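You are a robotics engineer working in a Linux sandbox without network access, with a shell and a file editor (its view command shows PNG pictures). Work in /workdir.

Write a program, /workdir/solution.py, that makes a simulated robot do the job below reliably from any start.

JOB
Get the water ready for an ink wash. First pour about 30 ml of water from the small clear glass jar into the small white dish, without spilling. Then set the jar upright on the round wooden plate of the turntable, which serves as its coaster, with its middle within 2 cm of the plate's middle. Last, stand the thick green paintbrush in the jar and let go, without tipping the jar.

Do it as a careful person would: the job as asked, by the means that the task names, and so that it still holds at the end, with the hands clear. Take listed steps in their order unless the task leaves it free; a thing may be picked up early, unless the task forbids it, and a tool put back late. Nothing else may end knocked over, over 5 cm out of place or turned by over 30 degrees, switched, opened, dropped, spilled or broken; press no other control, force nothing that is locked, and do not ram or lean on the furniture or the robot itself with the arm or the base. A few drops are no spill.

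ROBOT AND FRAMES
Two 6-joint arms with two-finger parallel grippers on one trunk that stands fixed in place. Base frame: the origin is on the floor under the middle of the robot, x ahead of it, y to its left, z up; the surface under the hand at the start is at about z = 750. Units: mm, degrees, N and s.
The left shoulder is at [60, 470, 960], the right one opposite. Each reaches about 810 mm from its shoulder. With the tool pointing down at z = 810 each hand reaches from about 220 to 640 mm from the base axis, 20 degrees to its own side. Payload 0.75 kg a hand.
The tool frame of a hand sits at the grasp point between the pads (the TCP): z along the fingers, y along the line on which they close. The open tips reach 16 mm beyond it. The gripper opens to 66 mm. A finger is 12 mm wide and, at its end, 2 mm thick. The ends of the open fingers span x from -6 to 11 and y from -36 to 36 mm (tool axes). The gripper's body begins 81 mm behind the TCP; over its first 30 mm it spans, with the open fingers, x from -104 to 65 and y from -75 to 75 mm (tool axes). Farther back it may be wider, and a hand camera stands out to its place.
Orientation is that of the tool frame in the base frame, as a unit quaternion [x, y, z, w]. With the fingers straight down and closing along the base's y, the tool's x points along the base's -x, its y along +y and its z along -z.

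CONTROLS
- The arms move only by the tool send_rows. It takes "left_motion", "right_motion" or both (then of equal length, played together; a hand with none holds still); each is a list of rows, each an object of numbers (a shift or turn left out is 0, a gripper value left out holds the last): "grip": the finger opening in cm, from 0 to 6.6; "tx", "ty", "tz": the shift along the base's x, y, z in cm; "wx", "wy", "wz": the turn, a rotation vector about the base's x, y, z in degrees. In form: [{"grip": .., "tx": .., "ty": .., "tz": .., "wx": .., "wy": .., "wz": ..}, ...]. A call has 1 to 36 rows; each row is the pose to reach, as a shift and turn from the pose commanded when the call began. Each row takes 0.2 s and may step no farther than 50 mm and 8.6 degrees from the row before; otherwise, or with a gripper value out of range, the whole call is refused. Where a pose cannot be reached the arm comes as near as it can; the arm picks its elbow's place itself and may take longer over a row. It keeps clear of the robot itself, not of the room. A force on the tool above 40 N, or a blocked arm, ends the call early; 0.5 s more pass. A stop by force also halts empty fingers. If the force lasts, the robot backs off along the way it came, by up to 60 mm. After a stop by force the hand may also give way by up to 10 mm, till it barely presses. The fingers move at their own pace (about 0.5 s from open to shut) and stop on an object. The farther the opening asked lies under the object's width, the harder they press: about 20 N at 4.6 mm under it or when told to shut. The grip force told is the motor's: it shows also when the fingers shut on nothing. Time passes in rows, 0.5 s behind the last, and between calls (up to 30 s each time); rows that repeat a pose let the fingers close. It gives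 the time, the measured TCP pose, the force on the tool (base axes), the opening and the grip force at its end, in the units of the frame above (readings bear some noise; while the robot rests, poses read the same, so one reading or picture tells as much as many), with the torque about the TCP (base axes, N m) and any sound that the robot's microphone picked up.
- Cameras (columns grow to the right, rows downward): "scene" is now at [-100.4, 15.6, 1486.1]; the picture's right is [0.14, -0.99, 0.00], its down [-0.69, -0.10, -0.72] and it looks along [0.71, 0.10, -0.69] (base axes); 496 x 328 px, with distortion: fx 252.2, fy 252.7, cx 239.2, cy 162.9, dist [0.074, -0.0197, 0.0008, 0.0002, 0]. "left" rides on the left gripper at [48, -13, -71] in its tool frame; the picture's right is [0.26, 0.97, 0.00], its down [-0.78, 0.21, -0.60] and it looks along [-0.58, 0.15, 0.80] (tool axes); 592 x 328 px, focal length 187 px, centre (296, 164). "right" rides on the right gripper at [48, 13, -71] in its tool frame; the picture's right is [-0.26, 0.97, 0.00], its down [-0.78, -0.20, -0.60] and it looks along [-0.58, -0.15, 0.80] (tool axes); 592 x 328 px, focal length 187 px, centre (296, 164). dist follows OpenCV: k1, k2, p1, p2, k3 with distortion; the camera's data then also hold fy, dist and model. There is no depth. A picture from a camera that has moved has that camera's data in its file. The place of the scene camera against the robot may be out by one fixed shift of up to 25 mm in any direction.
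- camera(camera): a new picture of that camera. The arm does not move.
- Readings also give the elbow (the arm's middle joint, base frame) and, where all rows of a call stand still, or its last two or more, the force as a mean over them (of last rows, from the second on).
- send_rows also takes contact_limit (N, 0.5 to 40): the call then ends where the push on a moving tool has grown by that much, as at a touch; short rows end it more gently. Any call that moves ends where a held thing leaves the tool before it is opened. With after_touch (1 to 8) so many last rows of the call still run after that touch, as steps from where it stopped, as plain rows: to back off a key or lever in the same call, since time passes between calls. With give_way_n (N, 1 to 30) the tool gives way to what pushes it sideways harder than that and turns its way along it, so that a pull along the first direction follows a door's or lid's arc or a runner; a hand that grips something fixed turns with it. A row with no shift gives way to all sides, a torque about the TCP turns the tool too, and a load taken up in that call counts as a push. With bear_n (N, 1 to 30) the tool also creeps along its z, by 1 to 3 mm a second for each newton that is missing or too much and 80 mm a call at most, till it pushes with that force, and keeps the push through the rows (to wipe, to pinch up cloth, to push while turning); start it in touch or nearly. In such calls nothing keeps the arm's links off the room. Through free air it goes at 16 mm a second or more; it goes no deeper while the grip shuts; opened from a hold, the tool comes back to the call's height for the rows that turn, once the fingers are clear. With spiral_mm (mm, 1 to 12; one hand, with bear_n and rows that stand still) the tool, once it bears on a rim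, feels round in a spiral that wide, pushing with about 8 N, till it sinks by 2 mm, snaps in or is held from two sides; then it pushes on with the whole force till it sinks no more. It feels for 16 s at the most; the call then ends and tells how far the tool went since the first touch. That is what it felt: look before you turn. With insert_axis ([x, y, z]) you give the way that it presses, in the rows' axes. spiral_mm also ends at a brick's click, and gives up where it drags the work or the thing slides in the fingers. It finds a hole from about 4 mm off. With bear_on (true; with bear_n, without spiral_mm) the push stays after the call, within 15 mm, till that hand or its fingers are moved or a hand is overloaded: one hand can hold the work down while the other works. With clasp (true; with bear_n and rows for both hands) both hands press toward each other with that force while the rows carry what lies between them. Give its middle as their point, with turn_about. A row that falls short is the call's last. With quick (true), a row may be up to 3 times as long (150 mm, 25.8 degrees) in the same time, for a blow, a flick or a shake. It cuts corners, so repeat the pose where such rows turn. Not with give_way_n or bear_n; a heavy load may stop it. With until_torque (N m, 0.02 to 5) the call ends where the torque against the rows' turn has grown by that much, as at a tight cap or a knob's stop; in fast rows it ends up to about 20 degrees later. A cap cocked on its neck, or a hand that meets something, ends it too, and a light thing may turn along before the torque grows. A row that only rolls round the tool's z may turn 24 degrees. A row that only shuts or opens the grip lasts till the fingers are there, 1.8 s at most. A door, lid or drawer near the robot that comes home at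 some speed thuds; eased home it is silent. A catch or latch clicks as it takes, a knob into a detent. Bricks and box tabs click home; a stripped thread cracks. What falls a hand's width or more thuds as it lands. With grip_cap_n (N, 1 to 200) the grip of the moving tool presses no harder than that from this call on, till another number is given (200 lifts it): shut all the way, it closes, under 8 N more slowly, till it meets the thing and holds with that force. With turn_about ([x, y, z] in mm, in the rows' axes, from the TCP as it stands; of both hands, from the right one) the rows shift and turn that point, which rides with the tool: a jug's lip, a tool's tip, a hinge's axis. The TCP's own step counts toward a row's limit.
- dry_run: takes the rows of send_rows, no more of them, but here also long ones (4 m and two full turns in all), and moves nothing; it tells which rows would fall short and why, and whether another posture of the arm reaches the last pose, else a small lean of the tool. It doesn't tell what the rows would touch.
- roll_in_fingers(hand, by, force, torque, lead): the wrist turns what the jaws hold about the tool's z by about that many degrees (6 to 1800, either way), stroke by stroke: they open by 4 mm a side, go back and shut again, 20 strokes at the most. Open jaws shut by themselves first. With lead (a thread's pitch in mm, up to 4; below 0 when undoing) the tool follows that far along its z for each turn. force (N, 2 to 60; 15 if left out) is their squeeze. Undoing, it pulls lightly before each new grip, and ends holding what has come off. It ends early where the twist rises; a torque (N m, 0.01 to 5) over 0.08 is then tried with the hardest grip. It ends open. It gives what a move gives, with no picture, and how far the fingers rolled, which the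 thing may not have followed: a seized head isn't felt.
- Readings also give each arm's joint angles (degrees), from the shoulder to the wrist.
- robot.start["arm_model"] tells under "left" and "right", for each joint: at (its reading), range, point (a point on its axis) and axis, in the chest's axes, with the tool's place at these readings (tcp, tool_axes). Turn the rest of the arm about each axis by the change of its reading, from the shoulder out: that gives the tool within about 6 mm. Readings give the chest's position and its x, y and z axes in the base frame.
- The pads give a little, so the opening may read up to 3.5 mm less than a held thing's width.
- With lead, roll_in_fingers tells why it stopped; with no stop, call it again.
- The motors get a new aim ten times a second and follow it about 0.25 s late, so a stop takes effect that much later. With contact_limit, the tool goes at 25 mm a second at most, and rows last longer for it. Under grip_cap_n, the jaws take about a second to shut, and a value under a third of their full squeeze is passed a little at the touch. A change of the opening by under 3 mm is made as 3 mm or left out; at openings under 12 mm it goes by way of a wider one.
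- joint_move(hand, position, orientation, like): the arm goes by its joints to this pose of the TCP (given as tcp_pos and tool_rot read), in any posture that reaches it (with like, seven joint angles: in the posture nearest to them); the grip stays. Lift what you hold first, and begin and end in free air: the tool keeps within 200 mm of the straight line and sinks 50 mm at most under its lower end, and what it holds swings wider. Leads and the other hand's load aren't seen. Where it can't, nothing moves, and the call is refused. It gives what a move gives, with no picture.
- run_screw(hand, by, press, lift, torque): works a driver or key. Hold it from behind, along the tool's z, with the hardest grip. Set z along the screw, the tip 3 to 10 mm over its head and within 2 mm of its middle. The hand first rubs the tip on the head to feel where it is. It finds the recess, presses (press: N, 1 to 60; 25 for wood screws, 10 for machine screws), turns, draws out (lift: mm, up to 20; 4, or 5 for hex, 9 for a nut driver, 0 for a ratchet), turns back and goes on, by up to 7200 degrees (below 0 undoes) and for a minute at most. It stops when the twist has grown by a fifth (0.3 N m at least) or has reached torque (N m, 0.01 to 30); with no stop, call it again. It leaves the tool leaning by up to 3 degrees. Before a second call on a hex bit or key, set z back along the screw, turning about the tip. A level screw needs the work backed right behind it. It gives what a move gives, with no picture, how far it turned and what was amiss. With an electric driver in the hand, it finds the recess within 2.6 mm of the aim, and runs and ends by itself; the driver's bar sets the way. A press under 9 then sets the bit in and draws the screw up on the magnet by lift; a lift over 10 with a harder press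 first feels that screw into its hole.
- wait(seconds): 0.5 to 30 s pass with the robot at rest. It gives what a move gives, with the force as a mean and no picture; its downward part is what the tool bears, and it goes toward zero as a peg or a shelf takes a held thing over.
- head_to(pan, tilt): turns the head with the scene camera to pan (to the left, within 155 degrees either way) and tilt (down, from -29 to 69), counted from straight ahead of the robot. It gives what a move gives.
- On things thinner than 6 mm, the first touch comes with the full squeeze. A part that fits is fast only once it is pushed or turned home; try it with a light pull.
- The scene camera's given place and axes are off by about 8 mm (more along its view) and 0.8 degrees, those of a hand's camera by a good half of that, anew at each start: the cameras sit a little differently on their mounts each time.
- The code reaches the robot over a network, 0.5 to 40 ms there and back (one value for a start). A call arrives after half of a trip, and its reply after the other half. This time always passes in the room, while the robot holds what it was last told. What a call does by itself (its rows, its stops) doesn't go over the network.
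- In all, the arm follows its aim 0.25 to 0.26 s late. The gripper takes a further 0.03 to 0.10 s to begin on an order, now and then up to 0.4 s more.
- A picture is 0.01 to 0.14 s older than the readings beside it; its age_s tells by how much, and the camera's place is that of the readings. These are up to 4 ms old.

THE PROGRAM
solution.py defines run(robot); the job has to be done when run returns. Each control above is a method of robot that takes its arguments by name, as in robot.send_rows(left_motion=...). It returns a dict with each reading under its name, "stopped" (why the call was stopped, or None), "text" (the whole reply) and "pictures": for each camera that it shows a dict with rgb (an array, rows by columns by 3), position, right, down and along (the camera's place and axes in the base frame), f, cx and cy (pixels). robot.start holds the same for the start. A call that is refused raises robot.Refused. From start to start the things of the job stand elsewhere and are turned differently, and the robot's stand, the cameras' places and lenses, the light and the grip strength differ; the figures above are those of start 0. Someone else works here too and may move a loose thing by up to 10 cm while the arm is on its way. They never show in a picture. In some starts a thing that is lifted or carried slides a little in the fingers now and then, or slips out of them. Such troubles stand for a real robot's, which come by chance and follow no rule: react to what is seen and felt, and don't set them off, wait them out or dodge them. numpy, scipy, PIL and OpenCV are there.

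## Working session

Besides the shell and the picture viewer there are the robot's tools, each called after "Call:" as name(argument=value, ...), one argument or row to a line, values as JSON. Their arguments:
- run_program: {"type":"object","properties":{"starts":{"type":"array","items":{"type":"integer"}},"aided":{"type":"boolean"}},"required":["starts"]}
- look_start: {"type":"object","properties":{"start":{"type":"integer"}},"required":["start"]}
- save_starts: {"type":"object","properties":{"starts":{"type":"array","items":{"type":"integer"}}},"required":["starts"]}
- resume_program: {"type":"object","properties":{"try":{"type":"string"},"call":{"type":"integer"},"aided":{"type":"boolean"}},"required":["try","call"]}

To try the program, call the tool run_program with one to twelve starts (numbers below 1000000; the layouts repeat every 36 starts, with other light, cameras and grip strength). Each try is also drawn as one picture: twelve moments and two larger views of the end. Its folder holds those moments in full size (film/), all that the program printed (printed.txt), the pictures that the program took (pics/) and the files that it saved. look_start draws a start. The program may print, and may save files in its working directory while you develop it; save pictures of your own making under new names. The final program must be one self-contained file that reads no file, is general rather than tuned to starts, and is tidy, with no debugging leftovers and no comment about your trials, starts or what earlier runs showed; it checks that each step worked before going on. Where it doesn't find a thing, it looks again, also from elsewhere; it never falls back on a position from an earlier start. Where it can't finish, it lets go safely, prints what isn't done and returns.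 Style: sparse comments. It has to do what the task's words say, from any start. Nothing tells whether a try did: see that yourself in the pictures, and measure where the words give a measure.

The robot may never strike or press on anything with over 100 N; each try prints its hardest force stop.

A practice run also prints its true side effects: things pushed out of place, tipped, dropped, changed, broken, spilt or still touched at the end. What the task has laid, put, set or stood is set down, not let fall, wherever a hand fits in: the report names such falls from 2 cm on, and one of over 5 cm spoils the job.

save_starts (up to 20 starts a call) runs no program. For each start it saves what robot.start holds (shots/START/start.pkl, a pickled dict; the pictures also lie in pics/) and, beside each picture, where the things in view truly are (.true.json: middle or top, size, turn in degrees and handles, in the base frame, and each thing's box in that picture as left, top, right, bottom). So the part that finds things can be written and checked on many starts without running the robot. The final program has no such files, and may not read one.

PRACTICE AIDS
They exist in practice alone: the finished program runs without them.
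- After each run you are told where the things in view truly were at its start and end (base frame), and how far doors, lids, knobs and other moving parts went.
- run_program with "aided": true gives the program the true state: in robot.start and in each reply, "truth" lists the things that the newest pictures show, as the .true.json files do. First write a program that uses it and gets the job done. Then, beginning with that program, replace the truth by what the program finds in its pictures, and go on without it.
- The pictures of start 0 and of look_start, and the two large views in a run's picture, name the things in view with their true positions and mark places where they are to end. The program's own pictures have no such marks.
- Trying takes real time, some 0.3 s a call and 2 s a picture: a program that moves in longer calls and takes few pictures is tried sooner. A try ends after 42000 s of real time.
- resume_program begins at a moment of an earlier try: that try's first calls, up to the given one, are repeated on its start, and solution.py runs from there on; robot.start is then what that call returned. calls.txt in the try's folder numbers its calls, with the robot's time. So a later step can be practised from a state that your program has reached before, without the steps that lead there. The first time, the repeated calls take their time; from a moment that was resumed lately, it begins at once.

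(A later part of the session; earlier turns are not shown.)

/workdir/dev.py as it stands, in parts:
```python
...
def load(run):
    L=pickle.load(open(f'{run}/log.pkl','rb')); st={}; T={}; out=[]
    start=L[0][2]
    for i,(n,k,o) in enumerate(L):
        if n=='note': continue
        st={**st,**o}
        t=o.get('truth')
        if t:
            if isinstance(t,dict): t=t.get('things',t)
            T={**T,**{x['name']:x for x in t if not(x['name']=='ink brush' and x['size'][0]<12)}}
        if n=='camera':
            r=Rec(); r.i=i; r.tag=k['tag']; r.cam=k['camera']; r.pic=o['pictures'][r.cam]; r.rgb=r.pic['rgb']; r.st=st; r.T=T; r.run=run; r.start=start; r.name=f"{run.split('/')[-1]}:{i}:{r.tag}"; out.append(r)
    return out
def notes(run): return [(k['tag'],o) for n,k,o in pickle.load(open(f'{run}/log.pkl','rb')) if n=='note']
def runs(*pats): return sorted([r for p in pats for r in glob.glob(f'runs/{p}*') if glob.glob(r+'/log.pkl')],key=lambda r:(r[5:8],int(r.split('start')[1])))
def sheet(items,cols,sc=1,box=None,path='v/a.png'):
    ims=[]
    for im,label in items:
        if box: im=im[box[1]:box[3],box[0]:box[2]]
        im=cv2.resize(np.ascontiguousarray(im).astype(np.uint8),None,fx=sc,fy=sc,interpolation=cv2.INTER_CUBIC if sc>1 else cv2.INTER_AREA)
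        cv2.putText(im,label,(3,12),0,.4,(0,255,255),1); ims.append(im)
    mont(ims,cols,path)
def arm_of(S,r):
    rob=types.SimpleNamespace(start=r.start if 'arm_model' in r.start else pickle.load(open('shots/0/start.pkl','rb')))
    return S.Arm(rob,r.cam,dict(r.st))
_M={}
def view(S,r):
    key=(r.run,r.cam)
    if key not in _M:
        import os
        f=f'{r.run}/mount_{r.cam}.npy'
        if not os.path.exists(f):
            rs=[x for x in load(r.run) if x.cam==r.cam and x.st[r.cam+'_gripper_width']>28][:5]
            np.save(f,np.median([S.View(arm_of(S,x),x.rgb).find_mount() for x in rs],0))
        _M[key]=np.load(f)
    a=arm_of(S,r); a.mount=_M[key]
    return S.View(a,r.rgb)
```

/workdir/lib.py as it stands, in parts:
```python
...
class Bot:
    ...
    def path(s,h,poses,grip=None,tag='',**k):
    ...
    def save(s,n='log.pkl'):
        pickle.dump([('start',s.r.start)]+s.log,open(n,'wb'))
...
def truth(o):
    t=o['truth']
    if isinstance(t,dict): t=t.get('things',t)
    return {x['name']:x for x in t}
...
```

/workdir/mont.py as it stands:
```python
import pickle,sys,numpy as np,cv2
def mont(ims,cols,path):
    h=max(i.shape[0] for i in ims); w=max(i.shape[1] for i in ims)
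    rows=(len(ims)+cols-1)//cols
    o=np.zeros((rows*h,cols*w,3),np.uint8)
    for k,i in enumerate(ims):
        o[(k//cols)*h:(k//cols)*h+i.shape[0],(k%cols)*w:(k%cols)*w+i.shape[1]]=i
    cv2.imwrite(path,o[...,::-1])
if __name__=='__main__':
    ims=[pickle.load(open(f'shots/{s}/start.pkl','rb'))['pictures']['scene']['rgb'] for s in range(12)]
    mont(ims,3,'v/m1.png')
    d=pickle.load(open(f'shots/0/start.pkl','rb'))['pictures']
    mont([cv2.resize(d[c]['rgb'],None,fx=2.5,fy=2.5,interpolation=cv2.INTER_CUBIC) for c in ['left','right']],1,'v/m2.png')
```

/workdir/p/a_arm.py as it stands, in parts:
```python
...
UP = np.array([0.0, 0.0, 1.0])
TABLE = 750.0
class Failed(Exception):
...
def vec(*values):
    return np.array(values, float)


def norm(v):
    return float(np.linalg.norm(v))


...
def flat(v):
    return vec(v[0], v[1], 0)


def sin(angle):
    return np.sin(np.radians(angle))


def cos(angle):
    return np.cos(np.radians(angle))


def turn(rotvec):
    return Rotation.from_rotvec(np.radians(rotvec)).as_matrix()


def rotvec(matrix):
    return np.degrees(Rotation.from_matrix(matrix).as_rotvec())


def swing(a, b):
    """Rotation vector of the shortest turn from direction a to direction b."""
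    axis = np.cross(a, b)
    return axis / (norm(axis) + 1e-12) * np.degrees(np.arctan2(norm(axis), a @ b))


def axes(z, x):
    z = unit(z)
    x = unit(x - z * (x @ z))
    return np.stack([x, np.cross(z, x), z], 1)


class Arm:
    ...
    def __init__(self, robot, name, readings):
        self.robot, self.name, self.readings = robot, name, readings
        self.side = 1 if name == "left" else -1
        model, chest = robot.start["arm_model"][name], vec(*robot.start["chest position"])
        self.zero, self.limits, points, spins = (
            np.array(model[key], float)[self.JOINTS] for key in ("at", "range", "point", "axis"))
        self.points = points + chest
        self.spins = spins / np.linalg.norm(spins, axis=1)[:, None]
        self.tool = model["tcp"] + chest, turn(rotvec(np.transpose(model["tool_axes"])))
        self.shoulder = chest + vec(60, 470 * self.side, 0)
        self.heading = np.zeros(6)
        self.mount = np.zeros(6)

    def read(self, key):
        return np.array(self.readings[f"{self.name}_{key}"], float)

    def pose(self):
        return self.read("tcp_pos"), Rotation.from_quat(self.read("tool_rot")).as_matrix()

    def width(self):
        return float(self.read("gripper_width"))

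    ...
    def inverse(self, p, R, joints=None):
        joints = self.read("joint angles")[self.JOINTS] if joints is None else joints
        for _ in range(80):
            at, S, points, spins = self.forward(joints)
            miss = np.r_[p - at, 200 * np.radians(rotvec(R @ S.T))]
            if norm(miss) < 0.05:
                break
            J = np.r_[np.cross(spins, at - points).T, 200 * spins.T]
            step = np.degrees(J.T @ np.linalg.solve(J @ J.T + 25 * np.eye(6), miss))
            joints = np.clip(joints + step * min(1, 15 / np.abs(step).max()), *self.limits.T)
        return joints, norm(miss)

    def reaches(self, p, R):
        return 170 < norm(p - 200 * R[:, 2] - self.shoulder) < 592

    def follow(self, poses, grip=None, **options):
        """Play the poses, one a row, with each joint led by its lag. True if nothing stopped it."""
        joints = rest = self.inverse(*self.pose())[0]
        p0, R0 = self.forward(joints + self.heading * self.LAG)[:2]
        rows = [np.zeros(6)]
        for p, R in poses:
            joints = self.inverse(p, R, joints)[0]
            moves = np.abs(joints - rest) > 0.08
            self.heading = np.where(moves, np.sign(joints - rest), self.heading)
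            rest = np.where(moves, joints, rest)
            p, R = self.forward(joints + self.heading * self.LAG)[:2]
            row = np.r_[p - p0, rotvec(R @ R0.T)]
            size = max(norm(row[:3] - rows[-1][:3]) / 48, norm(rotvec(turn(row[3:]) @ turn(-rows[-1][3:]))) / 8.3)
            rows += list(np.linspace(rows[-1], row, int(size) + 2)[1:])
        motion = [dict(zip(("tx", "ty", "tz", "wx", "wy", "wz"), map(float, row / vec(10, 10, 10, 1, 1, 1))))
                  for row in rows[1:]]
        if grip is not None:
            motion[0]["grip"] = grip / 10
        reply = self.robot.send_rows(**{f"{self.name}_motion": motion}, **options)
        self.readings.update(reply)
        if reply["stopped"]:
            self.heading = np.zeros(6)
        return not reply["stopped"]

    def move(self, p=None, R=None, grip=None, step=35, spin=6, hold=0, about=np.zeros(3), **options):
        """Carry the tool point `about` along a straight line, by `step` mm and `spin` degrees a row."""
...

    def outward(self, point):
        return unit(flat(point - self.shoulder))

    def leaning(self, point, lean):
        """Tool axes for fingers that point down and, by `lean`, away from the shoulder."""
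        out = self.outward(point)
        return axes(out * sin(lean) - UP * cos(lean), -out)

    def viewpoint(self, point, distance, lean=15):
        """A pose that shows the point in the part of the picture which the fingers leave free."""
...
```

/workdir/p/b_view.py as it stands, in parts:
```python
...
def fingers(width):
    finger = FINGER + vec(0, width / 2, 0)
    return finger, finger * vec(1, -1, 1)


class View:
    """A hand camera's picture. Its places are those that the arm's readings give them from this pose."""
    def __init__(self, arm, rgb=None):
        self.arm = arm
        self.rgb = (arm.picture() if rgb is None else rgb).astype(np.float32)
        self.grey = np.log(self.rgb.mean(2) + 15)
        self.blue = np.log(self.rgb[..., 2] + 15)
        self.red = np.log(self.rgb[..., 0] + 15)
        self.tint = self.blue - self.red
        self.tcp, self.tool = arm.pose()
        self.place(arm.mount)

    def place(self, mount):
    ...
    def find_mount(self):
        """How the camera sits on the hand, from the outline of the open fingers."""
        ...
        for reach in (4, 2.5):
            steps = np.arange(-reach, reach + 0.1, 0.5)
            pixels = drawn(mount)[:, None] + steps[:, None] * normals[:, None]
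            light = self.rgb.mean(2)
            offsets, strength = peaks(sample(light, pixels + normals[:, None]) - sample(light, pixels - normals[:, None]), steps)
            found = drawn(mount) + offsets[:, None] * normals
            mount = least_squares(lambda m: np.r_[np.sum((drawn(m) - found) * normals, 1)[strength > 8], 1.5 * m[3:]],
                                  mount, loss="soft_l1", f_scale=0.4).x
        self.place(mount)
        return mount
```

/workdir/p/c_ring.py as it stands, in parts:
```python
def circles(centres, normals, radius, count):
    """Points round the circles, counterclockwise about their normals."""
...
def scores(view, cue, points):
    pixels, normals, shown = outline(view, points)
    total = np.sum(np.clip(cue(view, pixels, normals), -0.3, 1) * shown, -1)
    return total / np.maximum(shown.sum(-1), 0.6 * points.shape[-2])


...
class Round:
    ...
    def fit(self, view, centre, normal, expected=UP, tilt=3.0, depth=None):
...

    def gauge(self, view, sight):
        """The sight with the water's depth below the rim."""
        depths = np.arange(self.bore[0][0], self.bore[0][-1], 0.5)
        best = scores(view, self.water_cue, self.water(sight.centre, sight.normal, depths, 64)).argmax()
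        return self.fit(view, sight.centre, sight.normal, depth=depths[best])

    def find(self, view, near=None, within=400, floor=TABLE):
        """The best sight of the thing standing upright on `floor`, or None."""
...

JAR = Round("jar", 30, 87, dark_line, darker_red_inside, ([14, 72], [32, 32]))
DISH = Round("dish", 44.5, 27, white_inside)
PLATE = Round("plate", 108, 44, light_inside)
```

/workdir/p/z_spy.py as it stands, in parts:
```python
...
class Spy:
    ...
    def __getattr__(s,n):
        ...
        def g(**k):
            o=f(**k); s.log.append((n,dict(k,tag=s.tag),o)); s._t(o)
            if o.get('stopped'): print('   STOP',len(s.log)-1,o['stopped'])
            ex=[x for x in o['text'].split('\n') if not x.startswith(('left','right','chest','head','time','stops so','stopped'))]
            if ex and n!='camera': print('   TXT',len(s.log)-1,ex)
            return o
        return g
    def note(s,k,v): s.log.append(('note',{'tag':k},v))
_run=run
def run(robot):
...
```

View /workdir/v/a.png

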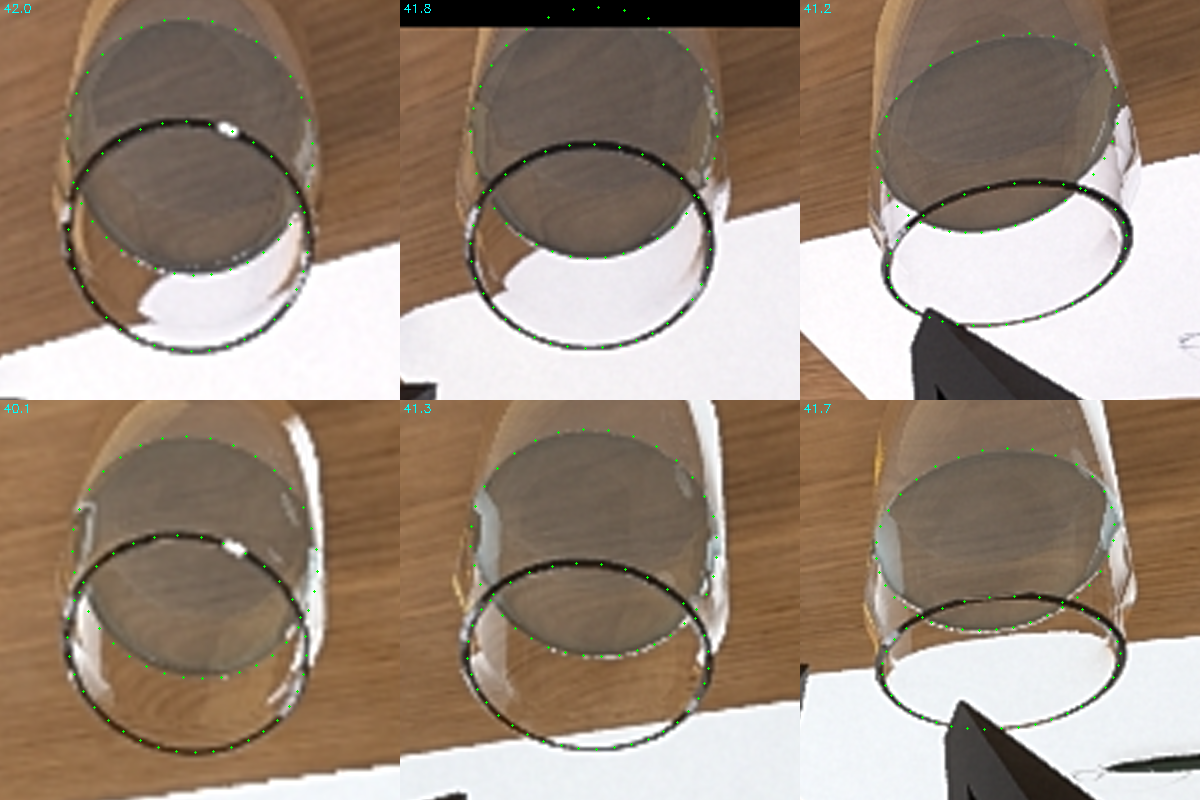

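```bash
cd /workdir && python3 - <<'EOF'
s=open('p/a_arm.py').read()
s=s.replace('''        self.mount = np.zeros(6)
''','''        self.mounts = []
        self.askew, self.lift = np.eye(3), np.zeros(3)
''')
s=s.replace('''        return self.read("tcp_pos"), Rotation.from_quat(self.read("tool_rot")).as_matrix()
''','''        """The tool's pose as read, but for the tilt and height that the camera has put right."""
        return self.read("tcp_pos") + self.lift, self.askew @ Rotation.from_quat(self.read("tool_rot")).as_matrix()

    def level(self, sight, top):
        """Take this sight to be of a level circle at height `top`. Gives its centre."""
        p, fix = self.pose()[0], turn(swing(sight.normal, UP))
        centre = p + fix @ (sight.centre - p)
        self.askew, self.lift = fix @ self.askew, self.lift + UP * (top - centre[2])
        return vec(*centre[:2], top)
''')
s=s.replace('''        joints = self.read("joint angles")[self.JOINTS] if joints is None else joints
''','''        joints = self.read("joint angles")[self.JOINTS] if joints is None else joints
        p, R = p - self.lift, self.askew.T @ R
''')
s=s.replace('''            joints = np.clip(joints + step * min(1, 15 / np.abs(step).max()), *self.limits.T)
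        return joints, norm(miss)''','''            joints = np.clip(joints + step * min(1, 15 / np.abs(step).max()), *self.limits.T)
        return joints''')
s=s.replace("self.inverse(*self.pose())[0]","self.inverse(*self.pose())").replace("self.inverse(p, R, joints)[0]","self.inverse(p, R, joints)")
s=s.replace("return 170 < norm(p - 200 * R[:, 2] - self.shoulder) < 592","return norm(p - self.lift - 200 * (self.askew.T @ R)[:, 2] - self.shoulder) < 592")
s=s.replace('''    def outward(self''','''    def settle(self, p, R, within=2.0, **options):
        """Move, and make up for what the soft joints have missed."""
        for _ in range(3):
            if not self.move(p, R, **options):
                return False
            if norm(self.pose()[0] - p) < within:
                break
        return True

    def outward(self''')
open('p/a_arm.py','w').write(s)
s=open('p/b_view.py').read()
s=s.replace('''        self.place(arm.mount)
''','''        if arm.width() > 27 and len(arm.mounts) < 7:
            arm.mounts.append(self.find_mount())
        self.place(np.median(arm.mounts, 0))
''').replace('''        self.place(mount)
        return mount''','''        return mount''')
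open('p/b_view.py','w').write(s)
s=open('p/c_ring.py').read()
s=s.replace("[32, 32]","[33.7, 33.7]")
s=s.replace('''    def gauge(self''','''    def follow(self, view, centre, normal, pivot, turns, shifts):
        """The best sight near this one, among these turns about the pivot and these shifts."""
        guesses = []
        for R in turn(turns):
            centres = pivot + R @ (centre - pivot) + shifts
            merit = scores(view, self.cue, circles(centres, R @ normal, self.radius, 32))
            guesses.append((merit.max(), centres[merit.argmax()], R @ normal))
        guesses.sort(key=lambda guess: -guess[0])
        return max((self.fit(view, c, n, normal, 8) for _, c, n in guesses[:3]), key=lambda s: s.seen)

    def gauge(self''')
s=s.replace("return self.fit(view, sight.centre, sight.normal, depth=depths[best])","return self.fit(view, sight.centre, sight.normal, sight.normal, depth=depths[best])")
open('p/c_ring.py','w').write(s)
s=open('dev.py').read()
s=s[:s.index('_M={}')]+'''_M={}
def view(S,r):
    key=(r.run,r.cam)
    if key not in _M:
        import os
        f=f'{r.run}/mount_{r.cam}.npy'
        if not os.path.exists(f):
            rs=[x for x in load(r.run) if x.cam==r.cam and x.st[r.cam+'_gripper_width']>27][:7]
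            np.save(f,np.median([S.View(arm_of(S,x),x.rgb).arm.mounts[0] for x in rs],0))
        _M[key]=np.load(f)
    a=arm_of(S,r); a.mounts=[_M[key]]*7
    if r.bias is not None: a.askew,a.lift=r.bias
    return S.View(a,r.rgb)
'''
s=s.replace("r.run=run;","r.run=run; r.bias=k.get('bias');")
open('dev.py','w').write(s)
s=open('p/z_spy.py').read()
s=s.replace("dict(k,tag=s.tag)","dict(k,tag=s.where(),bias=s.bias(k.get('camera')))")
s=s.replace("    def note(","""    def where(s):
        import sys
        f=sys._getframe(2); o=[]
        while f and f.f_code.co_name!='run':
            if f.f_code.co_name not in('picture','__init__','g','follow','move','<genexpr>','settle'): o.append(f.f_code.co_name)
            f=f.f_back
        return '<'.join(o[:2])
    def bias(s,c):
        a=_ARMS.get(c); return a and (a.askew.copy(),a.lift.copy())
    def note(""")
s=s.replace("_run=run","""_ARMS={}
_ai=Arm.__init__
def _init(a,*x): _ai(a,*x); _ARMS[a.name]=a; globals()['SPY']=a.robot
Arm.__init__=_init
def say(*a):
    import sys
    t=' '.join(f'{x:.2f}' if isinstance(x,float) else str(x) for x in a)
    SPY.log.append(('note',{'tag':'say'},f'[{sum(n!="note" for n,_,_ in SPY.log)-1}] '+t))
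_run=run""")
open('p/z_spy.py','w').write(s)
EOF
cat > p/d_jar.py <<'EOF'

# Points on the jar's outside, from the middle of its rim, with z along its axis.
JAR_SKIN = np.concatenate([circles(-depth * UP, UP, 31 if depth < 12 else 35, 24) for depth in np.linspace(0, 87, 30)])
GRIP_LEAN, GRIP_FLARE, GRIP_DEPTH = 30, 13, 20


class Lost(Exception):
    """A thing is no longer where it was seen or held."""


def lattice(*ranges):
    """All sums of multiples of these vectors, each given with its greatest multiple."""
    counts = np.meshgrid(*(np.arange(-most, most + 1) for _, most in ranges))
    return sum(count.reshape(-1, 1) * step for count, (step, _) in zip(counts, ranges))


class Job:
    def __init__(self, robot):
        self.robot = robot
        readings = dict(robot.start)
        self.left, self.right = Arm(robot, "left", readings), Arm(robot, "right", readings)
        self.places = {}
        self.floor = TABLE
        self.held = None
        self.depth = None

    def park(self, arm):
        spot = vec(300, 400 * arm.side, 1060)
        arm.move(spot, arm.leaning(spot, 15), 66)

    def see(self, arm, kind, near=None, within=400, view=None):
        floor = self.floor if kind is JAR else TABLE
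        sight = kind.find(view or View(arm), near, within, floor)
        say('see', kind.name, arm.name, sight and (sight.centre, swing(UP, sight.normal)[:2], round(sight.seen, 2)))
        return sight

    def search(self, arm, kind, distance):
        """Look where the thing was, then all over the work area, and confirm it from close by."""
        sweep = [vec(x, y * arm.side, 800) for x, y in
                 ((430, 230), (530, 90), (370, 60), (470, -80), (570, 280), (330, 330), (640, 120), (470, 420))]
        for spot in [self.places[kind]] * (kind in self.places) + sweep:
            arm.move(*arm.viewpoint(spot, 300), 66)
            view = View(arm)
            sight = self.see(arm, kind, view=view)
            for other in {JAR, DISH, PLATE} - {kind} - set(self.places):
                glimpse = self.see(arm, other, view=view)
                if glimpse:
                    self.places[other] = glimpse.centre
            if sight:
                arm.move(*arm.viewpoint(sight.centre, distance))
                sight = self.see(arm, kind, sight.centre, 130)
            if sight and sight.seen > 0.7:
                self.places[kind] = arm.level(sight, (self.floor if kind is JAR else TABLE) + kind.height)
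                return self.places[kind]
        raise Failed(f"the {kind.name} is not to be seen")

    def pinch_pose(self, arm, rim):
        """The jar is wider than the hand, so its wall is pinched, along the slope from neck to shoulder."""
        out = arm.outward(rim)
        flare = turn(-arm.side * GRIP_FLARE * out)
        for lean in range(GRIP_LEAN, 56, 5):
            R = flare @ arm.leaning(rim, lean)
            tips = rim - 30 * arm.side * np.cross(UP, out) + GRIP_DEPTH * flare @ (out * sin(lean) / cos(lean) / 2 - UP)
            p = tips - R @ vec(3.5, 0, 16)
            if arm.reaches(p, R) and arm.reaches(p - 110 * R[:, 2], R):
                return p, R
        raise Failed("the jar is out of reach")

    def take_jar(self, arm):
        rim, top = self.search(arm, JAR, 200), self.floor + JAR.height
        depths = []
        for back in (100, 45):
            for _ in range(4):
                p, R = self.pinch_pose(arm, rim)
                arm.move(p - back * R[:, 2], R, 28, step=20)
                view = View(arm)
                sight = self.see(arm, JAR, rim, 120, view)
                if not sight:
                    raise Lost
                water = JAR.gauge(view, sight)
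                say('water', water.depth, water.wet, swing(sight.normal, water.normal))
                if water.wet > 0.5:
                    sight = water
                    depths.append(water.depth)
                before, rim = rim, arm.level(sight, top)
                self.places[JAR] = rim
                if norm(rim - before) < back / 4:
                    break
        for _ in range(3):
            p, R = self.pinch_pose(arm, rim)
            arm.move(p, R, step=8)
            sight = JAR.follow(View(arm), rim, UP, rim, np.zeros((1, 3)), lattice(*((1.2 * axis, 10) for axis in np.eye(3))))
            if sight.seen < 0.45:
                raise Lost
            rim = sight.centre
            miss = (self.pinch_pose(arm, rim)[0] - arm.pose()[0])
            say('in', sight.seen, miss, swing(UP, sight.normal), arm.lift[2], rotvec(arm.askew))
            if norm(miss) < 3:
                break
        p, R = arm.pose()
        self.held = (rim - p) @ R, UP @ R
        arm.move(grip=0, hold=4)
        self.watch_jar(arm)
        arm.move(arm.pose()[0] + 14 * UP, step=4)
        self.watch_jar(arm)

    def watch_jar(self, arm, view=None):
        """Measure anew how the jar sits in the fingers."""
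        view = view or View(arm)
        p, R = arm.pose()
        rim, axis = p + R @ self.held[0], R @ self.held[1]
        inward = R[:, 1]
        out = np.cross(inward, axis)
        sight = JAR.follow(view, rim, axis, p, lattice((3 * inward, 5), (3 * out, 4)),
                           lattice((1.5 * axis, 8), (2 * out, 3), (1.5 * inward, 2)))
        held = (sight.centre - p) @ R, sight.normal @ R
        g = JAR.gauge(view, sight)
        say('held', sight.seen, held[0], 'turn', swing(self.held[1], held[1]), 'tilt', swing(UP, sight.normal), 'w', arm.width(), 'water', g.depth, g.wet,
            swing(sight.normal, g.normal), 'true', [SPY.truth.get('water jar', {}).get(k) for k in ('centre', 'tilt')])
        if sight.seen < 0.4 or arm.width() < 1:
            raise Lost
        self.held = held
        return view

    def jar_pose(self, arm, point, out, tilt=0.0, lip=False):
        """Tool pose that has the middle of the rim, or the lip, at this point; and the jar's skin then."""
        rim, axis = self.held
        jar = turn(-arm.side * tilt * out) @ axes(UP, out)
        R = jar @ axes(axis, np.cross(vec(0, 1, 0), axis)).T
        centre = point - lip * JAR.radius * arm.side * jar[:, 1]
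        return centre - R @ rim, R, centre + JAR_SKIN @ jar.T

    def rise_needed(self, skin, margin):
        """How far the jar has to go up to clear table, dish and plate."""
        ground = np.full(len(skin), TABLE)
        for kind in (DISH, PLATE):
            over = np.linalg.norm((skin - self.places[kind])[:, :2], axis=1) < kind.radius + margin
            ground[over] = np.maximum(ground[over], TABLE + kind.height + 1)
        return np.max(ground - skin[:, 2])

    def carry(self, arm, goal, out, clear=14):
        """Take the jar upright to above the goal, no higher than the things on the way ask."""
        p, R = arm.pose()
        start = p + R @ self.held[0]
        height = clear + max(self.rise_needed(flat(spot) + JAR_SKIN, 20) for spot in np.linspace(start, goal, 30))
        if height > start[2] + 3:
            self.go(arm, p + UP * (height - start[2]), R, step=10)
        self.go(arm, *self.jar_pose(arm, flat(goal) + height * UP, out)[:2], step=14, spin=3)

    def go(self, arm, p, R, **options):
        if not arm.move(p, R, **options):
            raise Lost

    def pour_pose(self, out, tilt, ahead, gap, margin=1):
        lip = self.places[DISH] + ahead * np.cross(UP, out)
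        p, R, skin = self.jar_pose(self.left, lip, out, tilt, True)
        return p + UP * (self.rise_needed(skin, margin) + gap), R

    def watch_dish(self):
        arm = self.left
        view = self.watch_jar(arm)
        dish = self.places[DISH]
        sight = DISH.follow(view, dish, UP, dish, lattice((2 * vec(1, 0, 0), 1), (2 * vec(0, 1, 0), 1)),
                            lattice(*((2 * axis, 9) for axis in np.eye(3))))
        say('dish', sight.seen, sight.centre - dish, swing(UP, sight.normal))
        if sight.seen < 0.55:
            raise Lost
        self.places[DISH] = arm.level(sight, TABLE + DISH.height)
        p, R = arm.pose()
        T = SPY.truth
        if T:
            rim, axis = p + R @ self.held[0], R @ self.held[1]
            say('  tilt', norm(swing(UP, axis)), T['water jar']['tilt'], 'jar-dish error',
                rim - 43 * axis - self.places[DISH] + 12.5 * UP - (vec(*T['water jar']['centre']) - T['mixing dish']['centre']))

    def pour(self):
        arm = self.left
        out = arm.outward(self.places[DISH])
        self.carry(arm, self.places[DISH] - 105 * np.cross(UP, out), out)
        self.watch_jar(arm)
        arm.follow([self.pour_pose(out, tilt, np.interp(tilt, (0, 30), (-75, -30)), 14, 15) for tilt in range(0, 31, 2)])
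        self.watch_dish()
        arm.follow([self.pour_pose(out, tilt, np.interp(tilt, (30, 42), (-30, -15)), 10, 5) for tilt in range(30, 43, 2)])
        self.watch_dish()
        arm.follow([self.pour_pose(out, tilt, np.interp(tilt, (0, 30, 42), (-75, -30, -15)), 14, 15) for tilt in range(42, -1, -2)])
        self.watch_jar(arm)

    def set_down(self, arm, goal, out, floor):
        self.watch_jar(arm)
        p, R, _ = self.jar_pose(arm, flat(goal) + (floor + JAR.height) * UP, out)
        self.go(arm, p + 8 * UP, R, step=5, spin=2)
        f = arm.read('contact_force')
        ok = arm.move(p - 10 * UP, R, step=3, contact_limit=5)
        say('down', ok, arm.pose()[0] - p, f, arm.read('contact_force'))
        self.watch_jar(arm)
        arm.move(grip=28, hold=2)
        self.held, self.floor = None, floor
        self.places[JAR] = flat(goal) + (floor + JAR.height) * UP
        View(arm)
        p, R = arm.pose()
        arm.move(p - 60 * R[:, 2] + 15 * UP, step=10)

    def to_plate(self, arm):
        plate = self.places[PLATE]
        out = arm.outward(plate)
        goal = flat(plate) + (TABLE + PLATE.height + JAR.height + 14) * UP
        while not arm.reaches(*self.jar_pose(arm, goal, out)[:2]):
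            goal = goal - 2 * out
        say('short by', norm(flat(goal - plate)))
        self.carry(arm, goal, out)
        self.set_down(arm, goal, out, TABLE + PLATE.height)

    def jar_offset(self, arm):
        arm.move(*arm.viewpoint(self.places[PLATE] + 30 * UP, 300), 66)
        view = View(arm)
        plate, jar = self.see(arm, PLATE, self.places[PLATE], 60, view), self.see(arm, JAR, self.places[PLATE], 110, view)
        if plate and jar:
            off = jar.centre - plate.centre
            off = off - plate.normal * (off @ plate.normal)
            T = SPY.truth
            say('offset', off, T and vec(*T['water jar']['centre']) - T['turntable plate']['centre'], T and T['water jar']['tilt'])
            return off

EOF
cat > p/x_data2.py <<'EOF'
def run(robot):
    global GRIP_DEPTH
    j=Job(robot); GRIP_DEPTH=[14,20,26][int(robot.start['pictures']['scene']['f']*10)%3]; say('DEPTH',GRIP_DEPTH)
    j.park(j.right)
    j.search(j.left,PLATE,300); j.search(j.left,DISH,200)
    j.take_jar(j.left); j.pour(); j.to_plate(j.left); j.jar_offset(j.left); j.park(j.left)
    j.search(j.right,PLATE,300); j.jar_offset(j.right)
    j.take_jar(j.right); j.to_plate(j.right); j.jar_offset(j.right)
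EOF
cat > says.py <<'EOF'
from dev import *
import re
pat=sys.argv[1]
for run in runs(*sys.argv[2:]):
    print('==',run)
    for k,o in notes(run):
        if k=='say' and re.search(pat,o): print(o.replace('array','').replace('np.float64','').replace('  ',' ').replace('  ',' '))
EOF
cat p/a_arm.py p/b_view.py p/c_ring.py p/d_jar.py p/x_data2.py p/z_spy.py > solution.py; python3 -c "import solution"
```

```text
(no output)
```

Call:
run_program(
  starts=[2],
  aided=true,
)

```text
start 2: the program ran to its end; ended at 2 s after 1 calls; force stops 0; side effects: none; picture: runs/012_start2/film.png
truly, at the start (base frame, mm): water jar middle [408.0, 38.0, 794.0], turned 32.0 degrees; mixing dish middle [510.0, 286.0, 765.0], turned -79.0 degrees; turntable top [470.0, -100.0, 795.0], turned -90.0 degrees; ink brush middle [470.0, -250.0, 756.0], turned -90.0 degrees; turntable plate middle [470.0, -100.0, 788.0], turned to -0.0 degrees (shut 0.0, open 360.0)
truly, at the end (base frame, mm): water jar middle [408.0, 38.0, 794.0], turned 32.0 degrees; mixing dish middle [510.0, 286.0, 765.0], turned -79.0 degrees; turntable top [470.0, -100.0, 795.0], turned -90.0 degrees; ink brush middle [470.0, -250.0, 756.0], turned -90.0 degrees; turntable plate middle [470.0, -100.0, 788.0], turned to -0.0 degrees (shut 0.0, open 360.0)
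truly, parts that move: turntable plate turns from 0 (shut) to 360 (open) degrees: -0 at the start, -0 to -0 on the way, -0 at the end
Traceback (most recent call last):
  File "solution.py", line 692, in run
    try: _run(s)
         ~~~~^^^
  File "solution.py", line 643, in run
    j.search(j.left,PLATE,300); j.search(j.left,DISH,200)
    ~~~~~~~~^^^^^^^^^^^^^^^^^^
  File "solution.py", line 456, in search
    for spot in [self.places[kind]] * (kind in self.places) + sweep:
                 ~~~~~~~~~~~^^^^^^
KeyError: <<run_path>.Round object at 0x7ff59ee94a50>
```

```bash
cd /workdir; python3 says.py . 012
```

```text
== runs/012_start2
[0] DEPTH 26
```

```bash
cd /workdir && sed -i 's/for spot in \[self.places\[kind\]\] \* (kind in self.places) + sweep:/for spot in ([self.places[kind]] if kind in self.places else []) + sweep:/' p/d_jar.py && cat p/a_arm.py p/b_view.py p/c_ring.py p/d_jar.py p/x_data2.py p/z_spy.py > solution.py
```

```text
(no output)
```

Call:
run_program(
  starts=[2],
  aided=true,
)

```text
start 2: the program ran to its end; ended at 39 s after 32 calls; force stops 0; side effects: water jar is still touched; picture: runs/013_start2/film.png
truly, at the start (base frame, mm): water jar middle [408.0, 38.0, 794.0], turned 32.0 degrees; mixing dish middle [510.0, 286.0, 765.0], turned -79.0 degrees; turntable top [470.0, -100.0, 795.0], turned -90.0 degrees; ink brush middle [470.0, -250.0, 756.0], turned -90.0 degrees; turntable plate middle [470.0, -100.0, 788.0], turned to -0.0 degrees (shut 0.0, open 360.0)
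truly, at the end (base frame, mm): water jar middle [481.0, 220.0, 828.0], turned 65.0 degrees; mixing dish middle [510.0, 286.0, 765.0], turned -79.0 degrees; turntable top [470.0, -100.0, 795.0], turned -90.0 degrees; ink brush middle [470.0, -250.0, 756.0], turned -90.0 degrees; turntable plate middle [470.0, -100.0, 788.0], turned to -0.0 degrees (shut 0.0, open 360.0); model turntable middle [470.0, -100.0, 765.0], turned -90.0 degrees; drawing sheet middle [800.0, 196.0, 750.0], its own corners [[652.0, 401.0, 750.0], [650.0, -9.0, 758.0], [948.0, -10.0, 754.0], [948.0, 410.0, 754.0]], 100% lying open; drawing pen middle [797.0, 326.0, 756.0], turned -173.0 degrees; graphite pencil middle [766.0, -73.0, 754.0], turned -2.0 degrees
truly, parts that move: turntable plate turns from 0 (shut) to 360 (open) degrees: -0 at the start, -0 to -0 on the way, -0 at the end
Traceback (most recent call last):
  File "solution.py", line 692, in run
    try: _run(s)
         ~~~~^^^
  File "solution.py", line 644, in run
    j.take_jar(j.left); j.pour(); j.to_plate(j.left); j.jar_offset(j.left); j.park(j.left)
                        ~~~~~~^^
  File "solution.py", line 597, in pour
    self.watch_dish()
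    ~~~~~~~~~~~~~~~^^
  File "solution.py", line 582, in watch_dish
    raise Lost
<run_path>.Lost
```

```bash
cd /workdir; python3 says.py . 013
```

```text
== runs/013_start2
[0] DEPTH 26
[3] see plate left None
[3] see dish left (([500.5, 293. , 783.2]), ([0.5, 0.2]), (1.0))
[3] see jar left None
[5] see plate left (([471.5, -92.9, 789.4]), ([0.8, 1.3]), (0.78))
[5] see jar left (([408.6, 38.3, 829.7]), ([-0.4, 2.1]), (0.85))
[7] see plate left (([470.1, -90.2, 791. ]), ([ 0.4, -0.6]), (0.85))
[9] see dish left (([500.6, 289.4, 784.8]), ([-0.9, 1.6]), (1.0))
[11] see dish left (([505.3, 289.1, 782.8]), ([-0.8, 1.4]), (1.0))
[13] see jar left (([411.3, 46.7, 830.3]), ([1.3, 0.3]), (0.73))
[15] see jar left (([410.8, 44.5, 830.9]), ([ 1.2, -0. ]), (0.83))
[17] see jar left (([407.9, 41.6, 837.9]), ([ 1.4, -0.4]), (0.89))
[17] water 38.75 0.46 [-1.3 0.6 0. ]
[19] see jar left (([408.8, 40.4, 835.5]), ([-0.9, 0. ]), (0.98))
[19] water 38.73 0.55 [-0.4 0.7 -0. ]
[21] in 0.49 [-3.3 3.2 -2. ] [-2.6 1.7 0. ] 2.01 [-0.9 -1.3 -0. ]
[23] in 0.45 [ 1.1 -1.6 -1.1] [-2.5 -2.3 0. ] 2.01 [-0.9 -1.3 -0. ]
[25] held 0.50 [ -3.9 24.1 -19.9] turn [-6.4 -2.9 4.4] tilt [ 2.6 -7.4 0. ] w 5.80 water 50.23 0.28 [-0.1 -1. -0.1] true [[403.0, 41.0, 797.0], 6]
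[27] held 0.52 [ -3.8 24.5 -19.5] turn [ 0.2 -1.2 0.4] tilt [ 2.3 -7.2 0. ] w 5.80 water 53.62 0.35 [-0.2 -0.4 -0. ] true [[401.0, 42.0, 798.0], 5]
[30] held 0.50 [ -4.7 25.4 -17.2] turn [ 2.2 -0.7 -0.8] tilt [-2. -0.2 0. ] w 5.60 water 40.27 0.43 [ 0. -0.1 0. ] true [[470.0, 190.0, 853.0], 2]
[32] held 0.56 [ -5. 25.2 -17.2] turn [-0.7 -0.5 0.5] tilt [-27.7 9.5 0. ] w 5.40 water 55.47 0.40 [ 0. -0. 0.] true [[481.0, 220.0, 828.0], 29]
[32] dish 0.42 [ 3.9 -8.8 -2.1] [ 3.9 -1.6 0. ]
```

```bash
cd /workdir && rm -f v/a.png; python3 -c "
from dev import *
R=load('runs/013_start2'); sheet([(r.rgb,r.name) for r in R[-6:]],3,.9)
L=pickle.load(open('runs/013_start2/log.pkl','rb'))
for n,k,o in [x for x in L if x[0]!='note'][18:]:
    if n=='send_rows': print(len(k['left_motion']),o['left_tcp_pos'],o['left_contact_force'],o['left_gripper_width'],o['left_joint angles'])
"
```

```text
3 [377.1, 40.3, 864.1] [-9.7, 12.6, 2.6] 28.1 [49.5, 26.8, 0.0, 96.5, 22.6, 30.1, -15.1]
6 [386.0, 19.0, 828.1] [-8.6, 11.2, 7.7] 27.9 [49.8, 33.8, 0.0, 92.6, 27.9, 26.6, -19.9]
1 [382.8, 22.7, 827.2] [11.0, -12.7, -4.9] 27.9 [49.9, 33.4, 0.0, 93.3, 26.9, 26.9, -18.2]
5 [380.4, 23.1, 826.9] [10.4, -10.6, 0.4] 5.8 [50.0, 33.3, 0.0, 93.6, 27.2, 27.1, -18.0]
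4 [378.2, 23.7, 828.5] [-1.6, 1.7, -8.2] 5.8 [50.0, 33.2, 0.0, 92.9, 26.3, 29.1, -17.2]
6 [380.2, 22.0, 881.5] [-0.7, -0.6, -14.4] 5.6 [49.9, 28.3, 0.0, 89.7, 21.3, 36.6, -11.3]
12 [462.5, 164.5, 887.1] [13.4, -9.1, -9.6] 5.6 [32.3, 20.2, 0.0, 102.5, 24.2, 31.7, -1.7]
17 [480.3, 209.6, 874.9] [-13.7, 2.0, 1.4] 5.4 [15.0, 26.5, 0.0, 106.4, 72.4, 48.5, -47.0]
```

View /workdir/v/a.png

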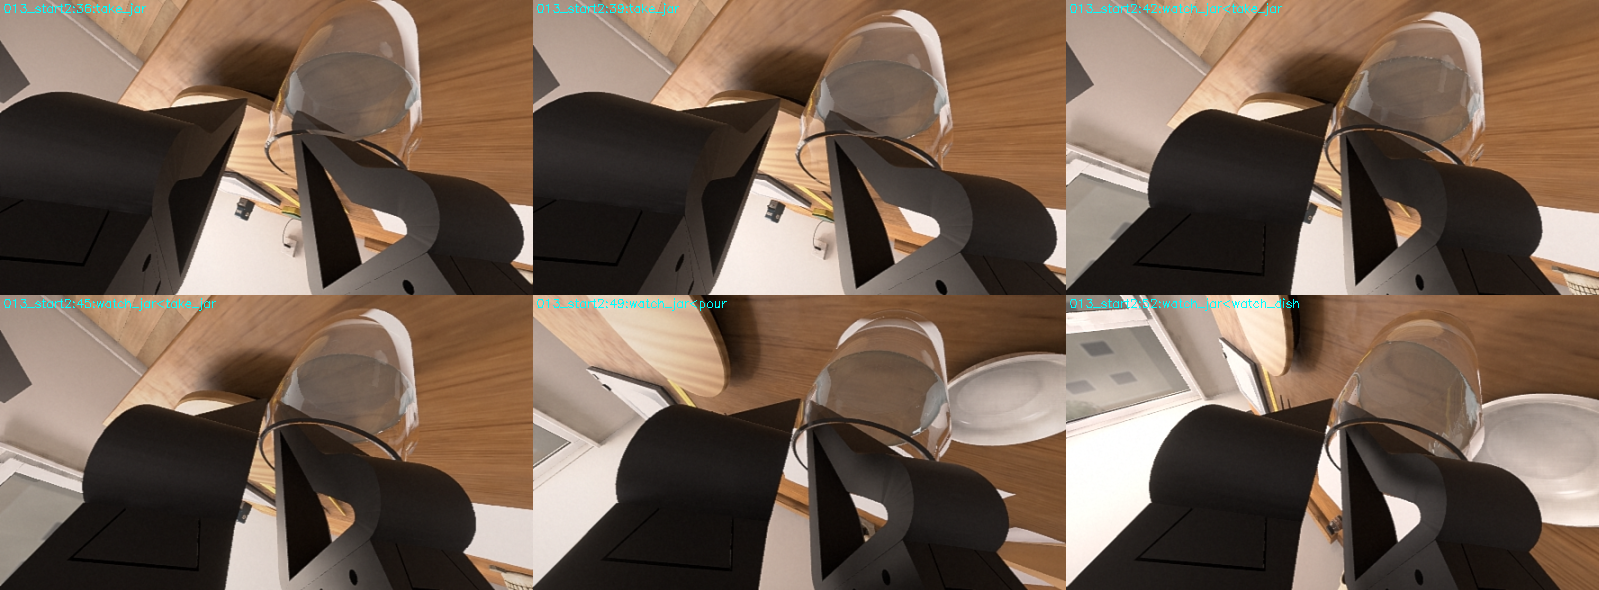

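```bash
cd /workdir && python3 - <<'EOF'
s=open('p/d_jar.py').read()
s=s.replace("GRIP_LEAN, GRIP_FLARE, GRIP_DEPTH = 30, 13, 20","GRIP_LEAN, GRIP_FLARE, GRIP_DEPTH = 25, 13, 20")
s=s.replace("        arm.move(arm.pose()[0] + 14 * UP, step=4)\n","        arm.settle(arm.pose()[0] + 14 * UP, None, 5, step=4)\n")
s=s.replace("if norm(miss) < 3:","if abs(miss @ R[:, 1]) < 4 and norm(miss) < 5 and abs(miss[2]) < 2.5:")
a=s.index("        arm.follow([self.pour_pose(out, tilt, np.interp(tilt, (0, 30), (-75, -30))"); b=s.index("    def set_down")
s=s[:a]+'''        way = [self.pour_pose(out, tilt, np.interp(tilt, (0, 40), (-75, 0)), np.interp(tilt, (0, 40), (14, 22)), 15) for tilt in range(0, 41, 2)]
        arm.follow(way)
        self.watch_dish()
        arm.move(*self.pour_pose(out, 42.5, 0, 20), step=5, spin=1)
        self.watch_dish()
        arm.move(*self.pour_pose(out, 45, -10, 6), step=5, spin=1)
        self.watch_dish()
        arm.follow([self.pour_pose(out, 42, -5, 15)] + way[::-1])
        self.watch_jar(arm)

'''+s[b:]
s=s.replace("        if sight.seen < 0.55:\n            raise Lost\n        self.places[DISH]","        if sight.seen < 0.3:\n            raise Lost\n        self.places[DISH]")
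open('p/d_jar.py','w').write(s)
EOF
sed -i 's/\[14,20,26\]/[12,16,20]/' p/x_data2.py; cat p/a_arm.py p/b_view.py p/c_ring.py p/d_jar.py p/x_data2.py p/z_spy.py > solution.py; python3 -c "
import pickle
print([(s,int(pickle.load(open(f'shots/{s}/start.pkl','rb'))['pictures']['scene']['f']*10)%3) for s in range(36)])"
```

```text
[(0, 2), (1, 2), (2, 2), (3, 1), (4, 1), (5, 0), (6, 2), (7, 2), (8, 1), (9, 1), (10, 2), (11, 0), (12, 0), (13, 2), (14, 2), (15, 2), (16, 2), (17, 2), (18, 0), (19, 2), (20, 2), (21, 2), (22, 1), (23, 1), (24, 0), (25, 1), (26, 1), (27, 0), (28, 2), (29, 0), (30, 2), (31, 2), (32, 1), (33, 0), (34, 1), (35, 2)]
```

Call:
run_program(
  starts=[2,5,10],
  aided=true,
)

```text
start 2: the program ran to its end; ended at 97 s after 81 calls; force stops 0; side effects: none; picture: runs/014_start2/film.png
truly, at the start (base frame, mm): water jar middle [408.0, 38.0, 794.0], turned 32.0 degrees; mixing dish middle [510.0, 286.0, 765.0], turned -79.0 degrees; turntable top [470.0, -100.0, 795.0], turned -90.0 degrees; ink brush middle [470.0, -250.0, 756.0], turned -90.0 degrees; turntable plate middle [470.0, -100.0, 788.0], turned to -0.0 degrees (shut 0.0, open 360.0)
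truly, at the end (base frame, mm): water jar middle [462.0, -98.0, 839.0], turned 29.0 degrees; mixing dish middle [510.0, 286.0, 765.0], turned -79.0 degrees; ink brush middle [470.0, -250.0, 756.0], turned -90.0 degrees; turntable plate middle [470.0, -100.0, 788.0], turned to -0.9 degrees (shut 0.0, open 360.0)
truly, parts that move: turntable plate turns from 0 (shut) to 360 (open) degrees: -0 at the start, -0.9 to -0 on the way, -0.9 at the end
   STOP 73 stopped in row 1 (left hand): the force on the tool changed by as much as was asked; the commanded pose now lies on the row's line, as far along as the tool got
   STOP 128 stopped in row 2 (right hand): the force on the tool changed by as much as was asked; the commanded pose now lies on the row's line, as far along as the tool got

start 5: the program ran to its end; ended at 33 s after 30 calls; force stops 1, the hardest at 40 N; side effects: water jar is still touched; picture: runs/014_start5/film.png
truly, at the start (base frame, mm): water jar middle [629.0, 137.0, 794.0], turned 9.0 degrees; mixing dish middle [528.0, 305.0, 765.0], turned 106.0 degrees; turntable top [520.0, -100.0, 795.0], turned -90.0 degrees; ink brush middle [520.0, -250.0, 756.0], turned -90.0 degrees; turntable plate middle [520.0, -100.0, 788.0], turned to -0.0 degrees (shut 0.0, open 360.0)
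truly, at the end (base frame, mm): water jar middle [623.0, 133.0, 810.0], turned 2.0 degrees; mixing dish middle [528.0, 305.0, 765.0], turned 106.0 degrees; turntable top [520.0, -100.0, 795.0], turned -90.0 degrees; ink brush middle [520.0, -250.0, 756.0], turned -90.0 degrees; turntable plate middle [520.0, -100.0, 788.0], turned to -0.0 degrees (shut 0.0, open 360.0); drawing sheet middle [850.0, 196.0, 750.0], its own corners [[702.0, 401.0, 750.0], [700.0, -10.0, 758.0], [998.0, -10.0, 754.0], [998.0, 410.0, 754.0]], 100% lying open; graphite pencil middle [816.0, -73.0, 754.0], turned -2.0 degrees; dip pen middle [815.0, -127.0, 754.0], turned 95.0 degrees; drawing pen middle [847.0, 325.0, 756.0], turned -173.0 degrees; ink brush middle [825.0, -184.0, 754.0], turned -95.0 degrees; ruler middle [810.0, -255.0, 751.0], turned 2.0 degrees
truly, parts that move: turntable plate turns from 0 (shut) to 360 (open) degrees: -0 at the start, -0 to -0 on the way, -0 at the end
   STOP 48 stopped in row 2 (left hand): the force on the tool passed its limit at 40 N (the readings are from after the stop); the commanded pose is now the measured one
Traceback (most recent call last):
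  File "solution.py", line 695, in run
    try: _run(s)
         ~~~~^^^
  File "solution.py", line 647, in run
    j.take_jar(j.left); j.pour(); j.to_plate(j.left); j.jar_offset(j.left); j.park(j.left)
                        ~~~~~~^^
  File "solution.py", line 594, in pour
    self.carry(arm, self.places[DISH] - 105 * np.cross(UP, out), out)
    ~~~~~~~~~~^^^^^^^^^^^^^^^^^^^^^^^^^^^^^^^^^^^^^^^^^^^^^^^^^^^^^^^
  File "solution.py", line 563, in carry
    self.go(arm, *self.jar_pose(arm, flat(goal) + height * UP, out)[:2], step=14, spin=3)
    ~~~~~~~^^^^^^^^^^^^^^^^^^^^^^^^^^^^^^^^^^^^^^^^^^^^^^^^^^^^^^^^^^^^^^^^^^^^^^^^^^^^^^
  File "solution.py", line 567, in go
    raise Lost
<run_path>.Lost

start 10: the program ran to its end; ended at 30 s after 25 calls; force stops 0; side effects: water jar is still touched; picture: runs/014_start10/film.png
truly, at the start (base frame, mm): water jar middle [492.0, 65.0, 794.0], turned 95.0 degrees; mixing dish middle [506.0, 271.0, 765.0], turned -126.0 degrees; turntable top [470.0, -150.0, 795.0], turned -90.0 degrees; ink brush middle [470.0, -300.0, 756.0], turned -90.0 degrees; turntable plate middle [470.0, -150.0, 788.0], turned to -0.0 degrees (shut 0.0, open 360.0)
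truly, at the end (base frame, mm): water jar middle [493.0, 67.0, 796.0], turned 96.0 degrees; mixing dish middle [506.0, 271.0, 765.0], turned -126.0 degrees; turntable top [470.0, -150.0, 795.0], turned -90.0 degrees; ink brush middle [470.0, -300.0, 756.0], turned -90.0 degrees; turntable plate middle [470.0, -150.0, 788.0], turned to -0.0 degrees (shut 0.0, open 360.0); model turntable middle [470.0, -150.0, 765.0], turned -90.0 degrees; graphite pencil middle [766.0, -123.0, 754.0], turned -2.0 degrees; drawing sheet middle [800.0, 146.0, 750.0], its own corners [[652.0, 351.0, 750.0], [650.0, -59.0, 758.0], [948.0, -60.0, 754.0], [948.0, 360.0, 754.0]], 100% lying open; dip pen middle [765.0, -177.0, 754.0], turned 95.0 degrees; ink brush middle [775.0, -234.0, 754.0], turned -95.0 degrees; pen cap middle [790.0, 334.0, 758.0], turned -173.0 degrees
truly, parts that move: turntable plate turns from 0 (shut) to 360 (open) degrees: -0 at the start, -0 to -0 on the way, -0 at the end
Traceback (most recent call last):
  File "solution.py", line 695, in run
    try: _run(s)
         ~~~~^^^
  File "solution.py", line 647, in run
    j.take_jar(j.left); j.pour(); j.to_plate(j.left); j.jar_offset(j.left); j.park(j.left)
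    ~~~~~~~~~~^^^^^^^^
  File "solution.py", line 518, in take_jar
    self.watch_jar(arm)
    ~~~~~~~~~~~~~~^^^^^
  File "solution.py", line 536, in watch_jar
    raise Lost
<run_path>.Lost
```

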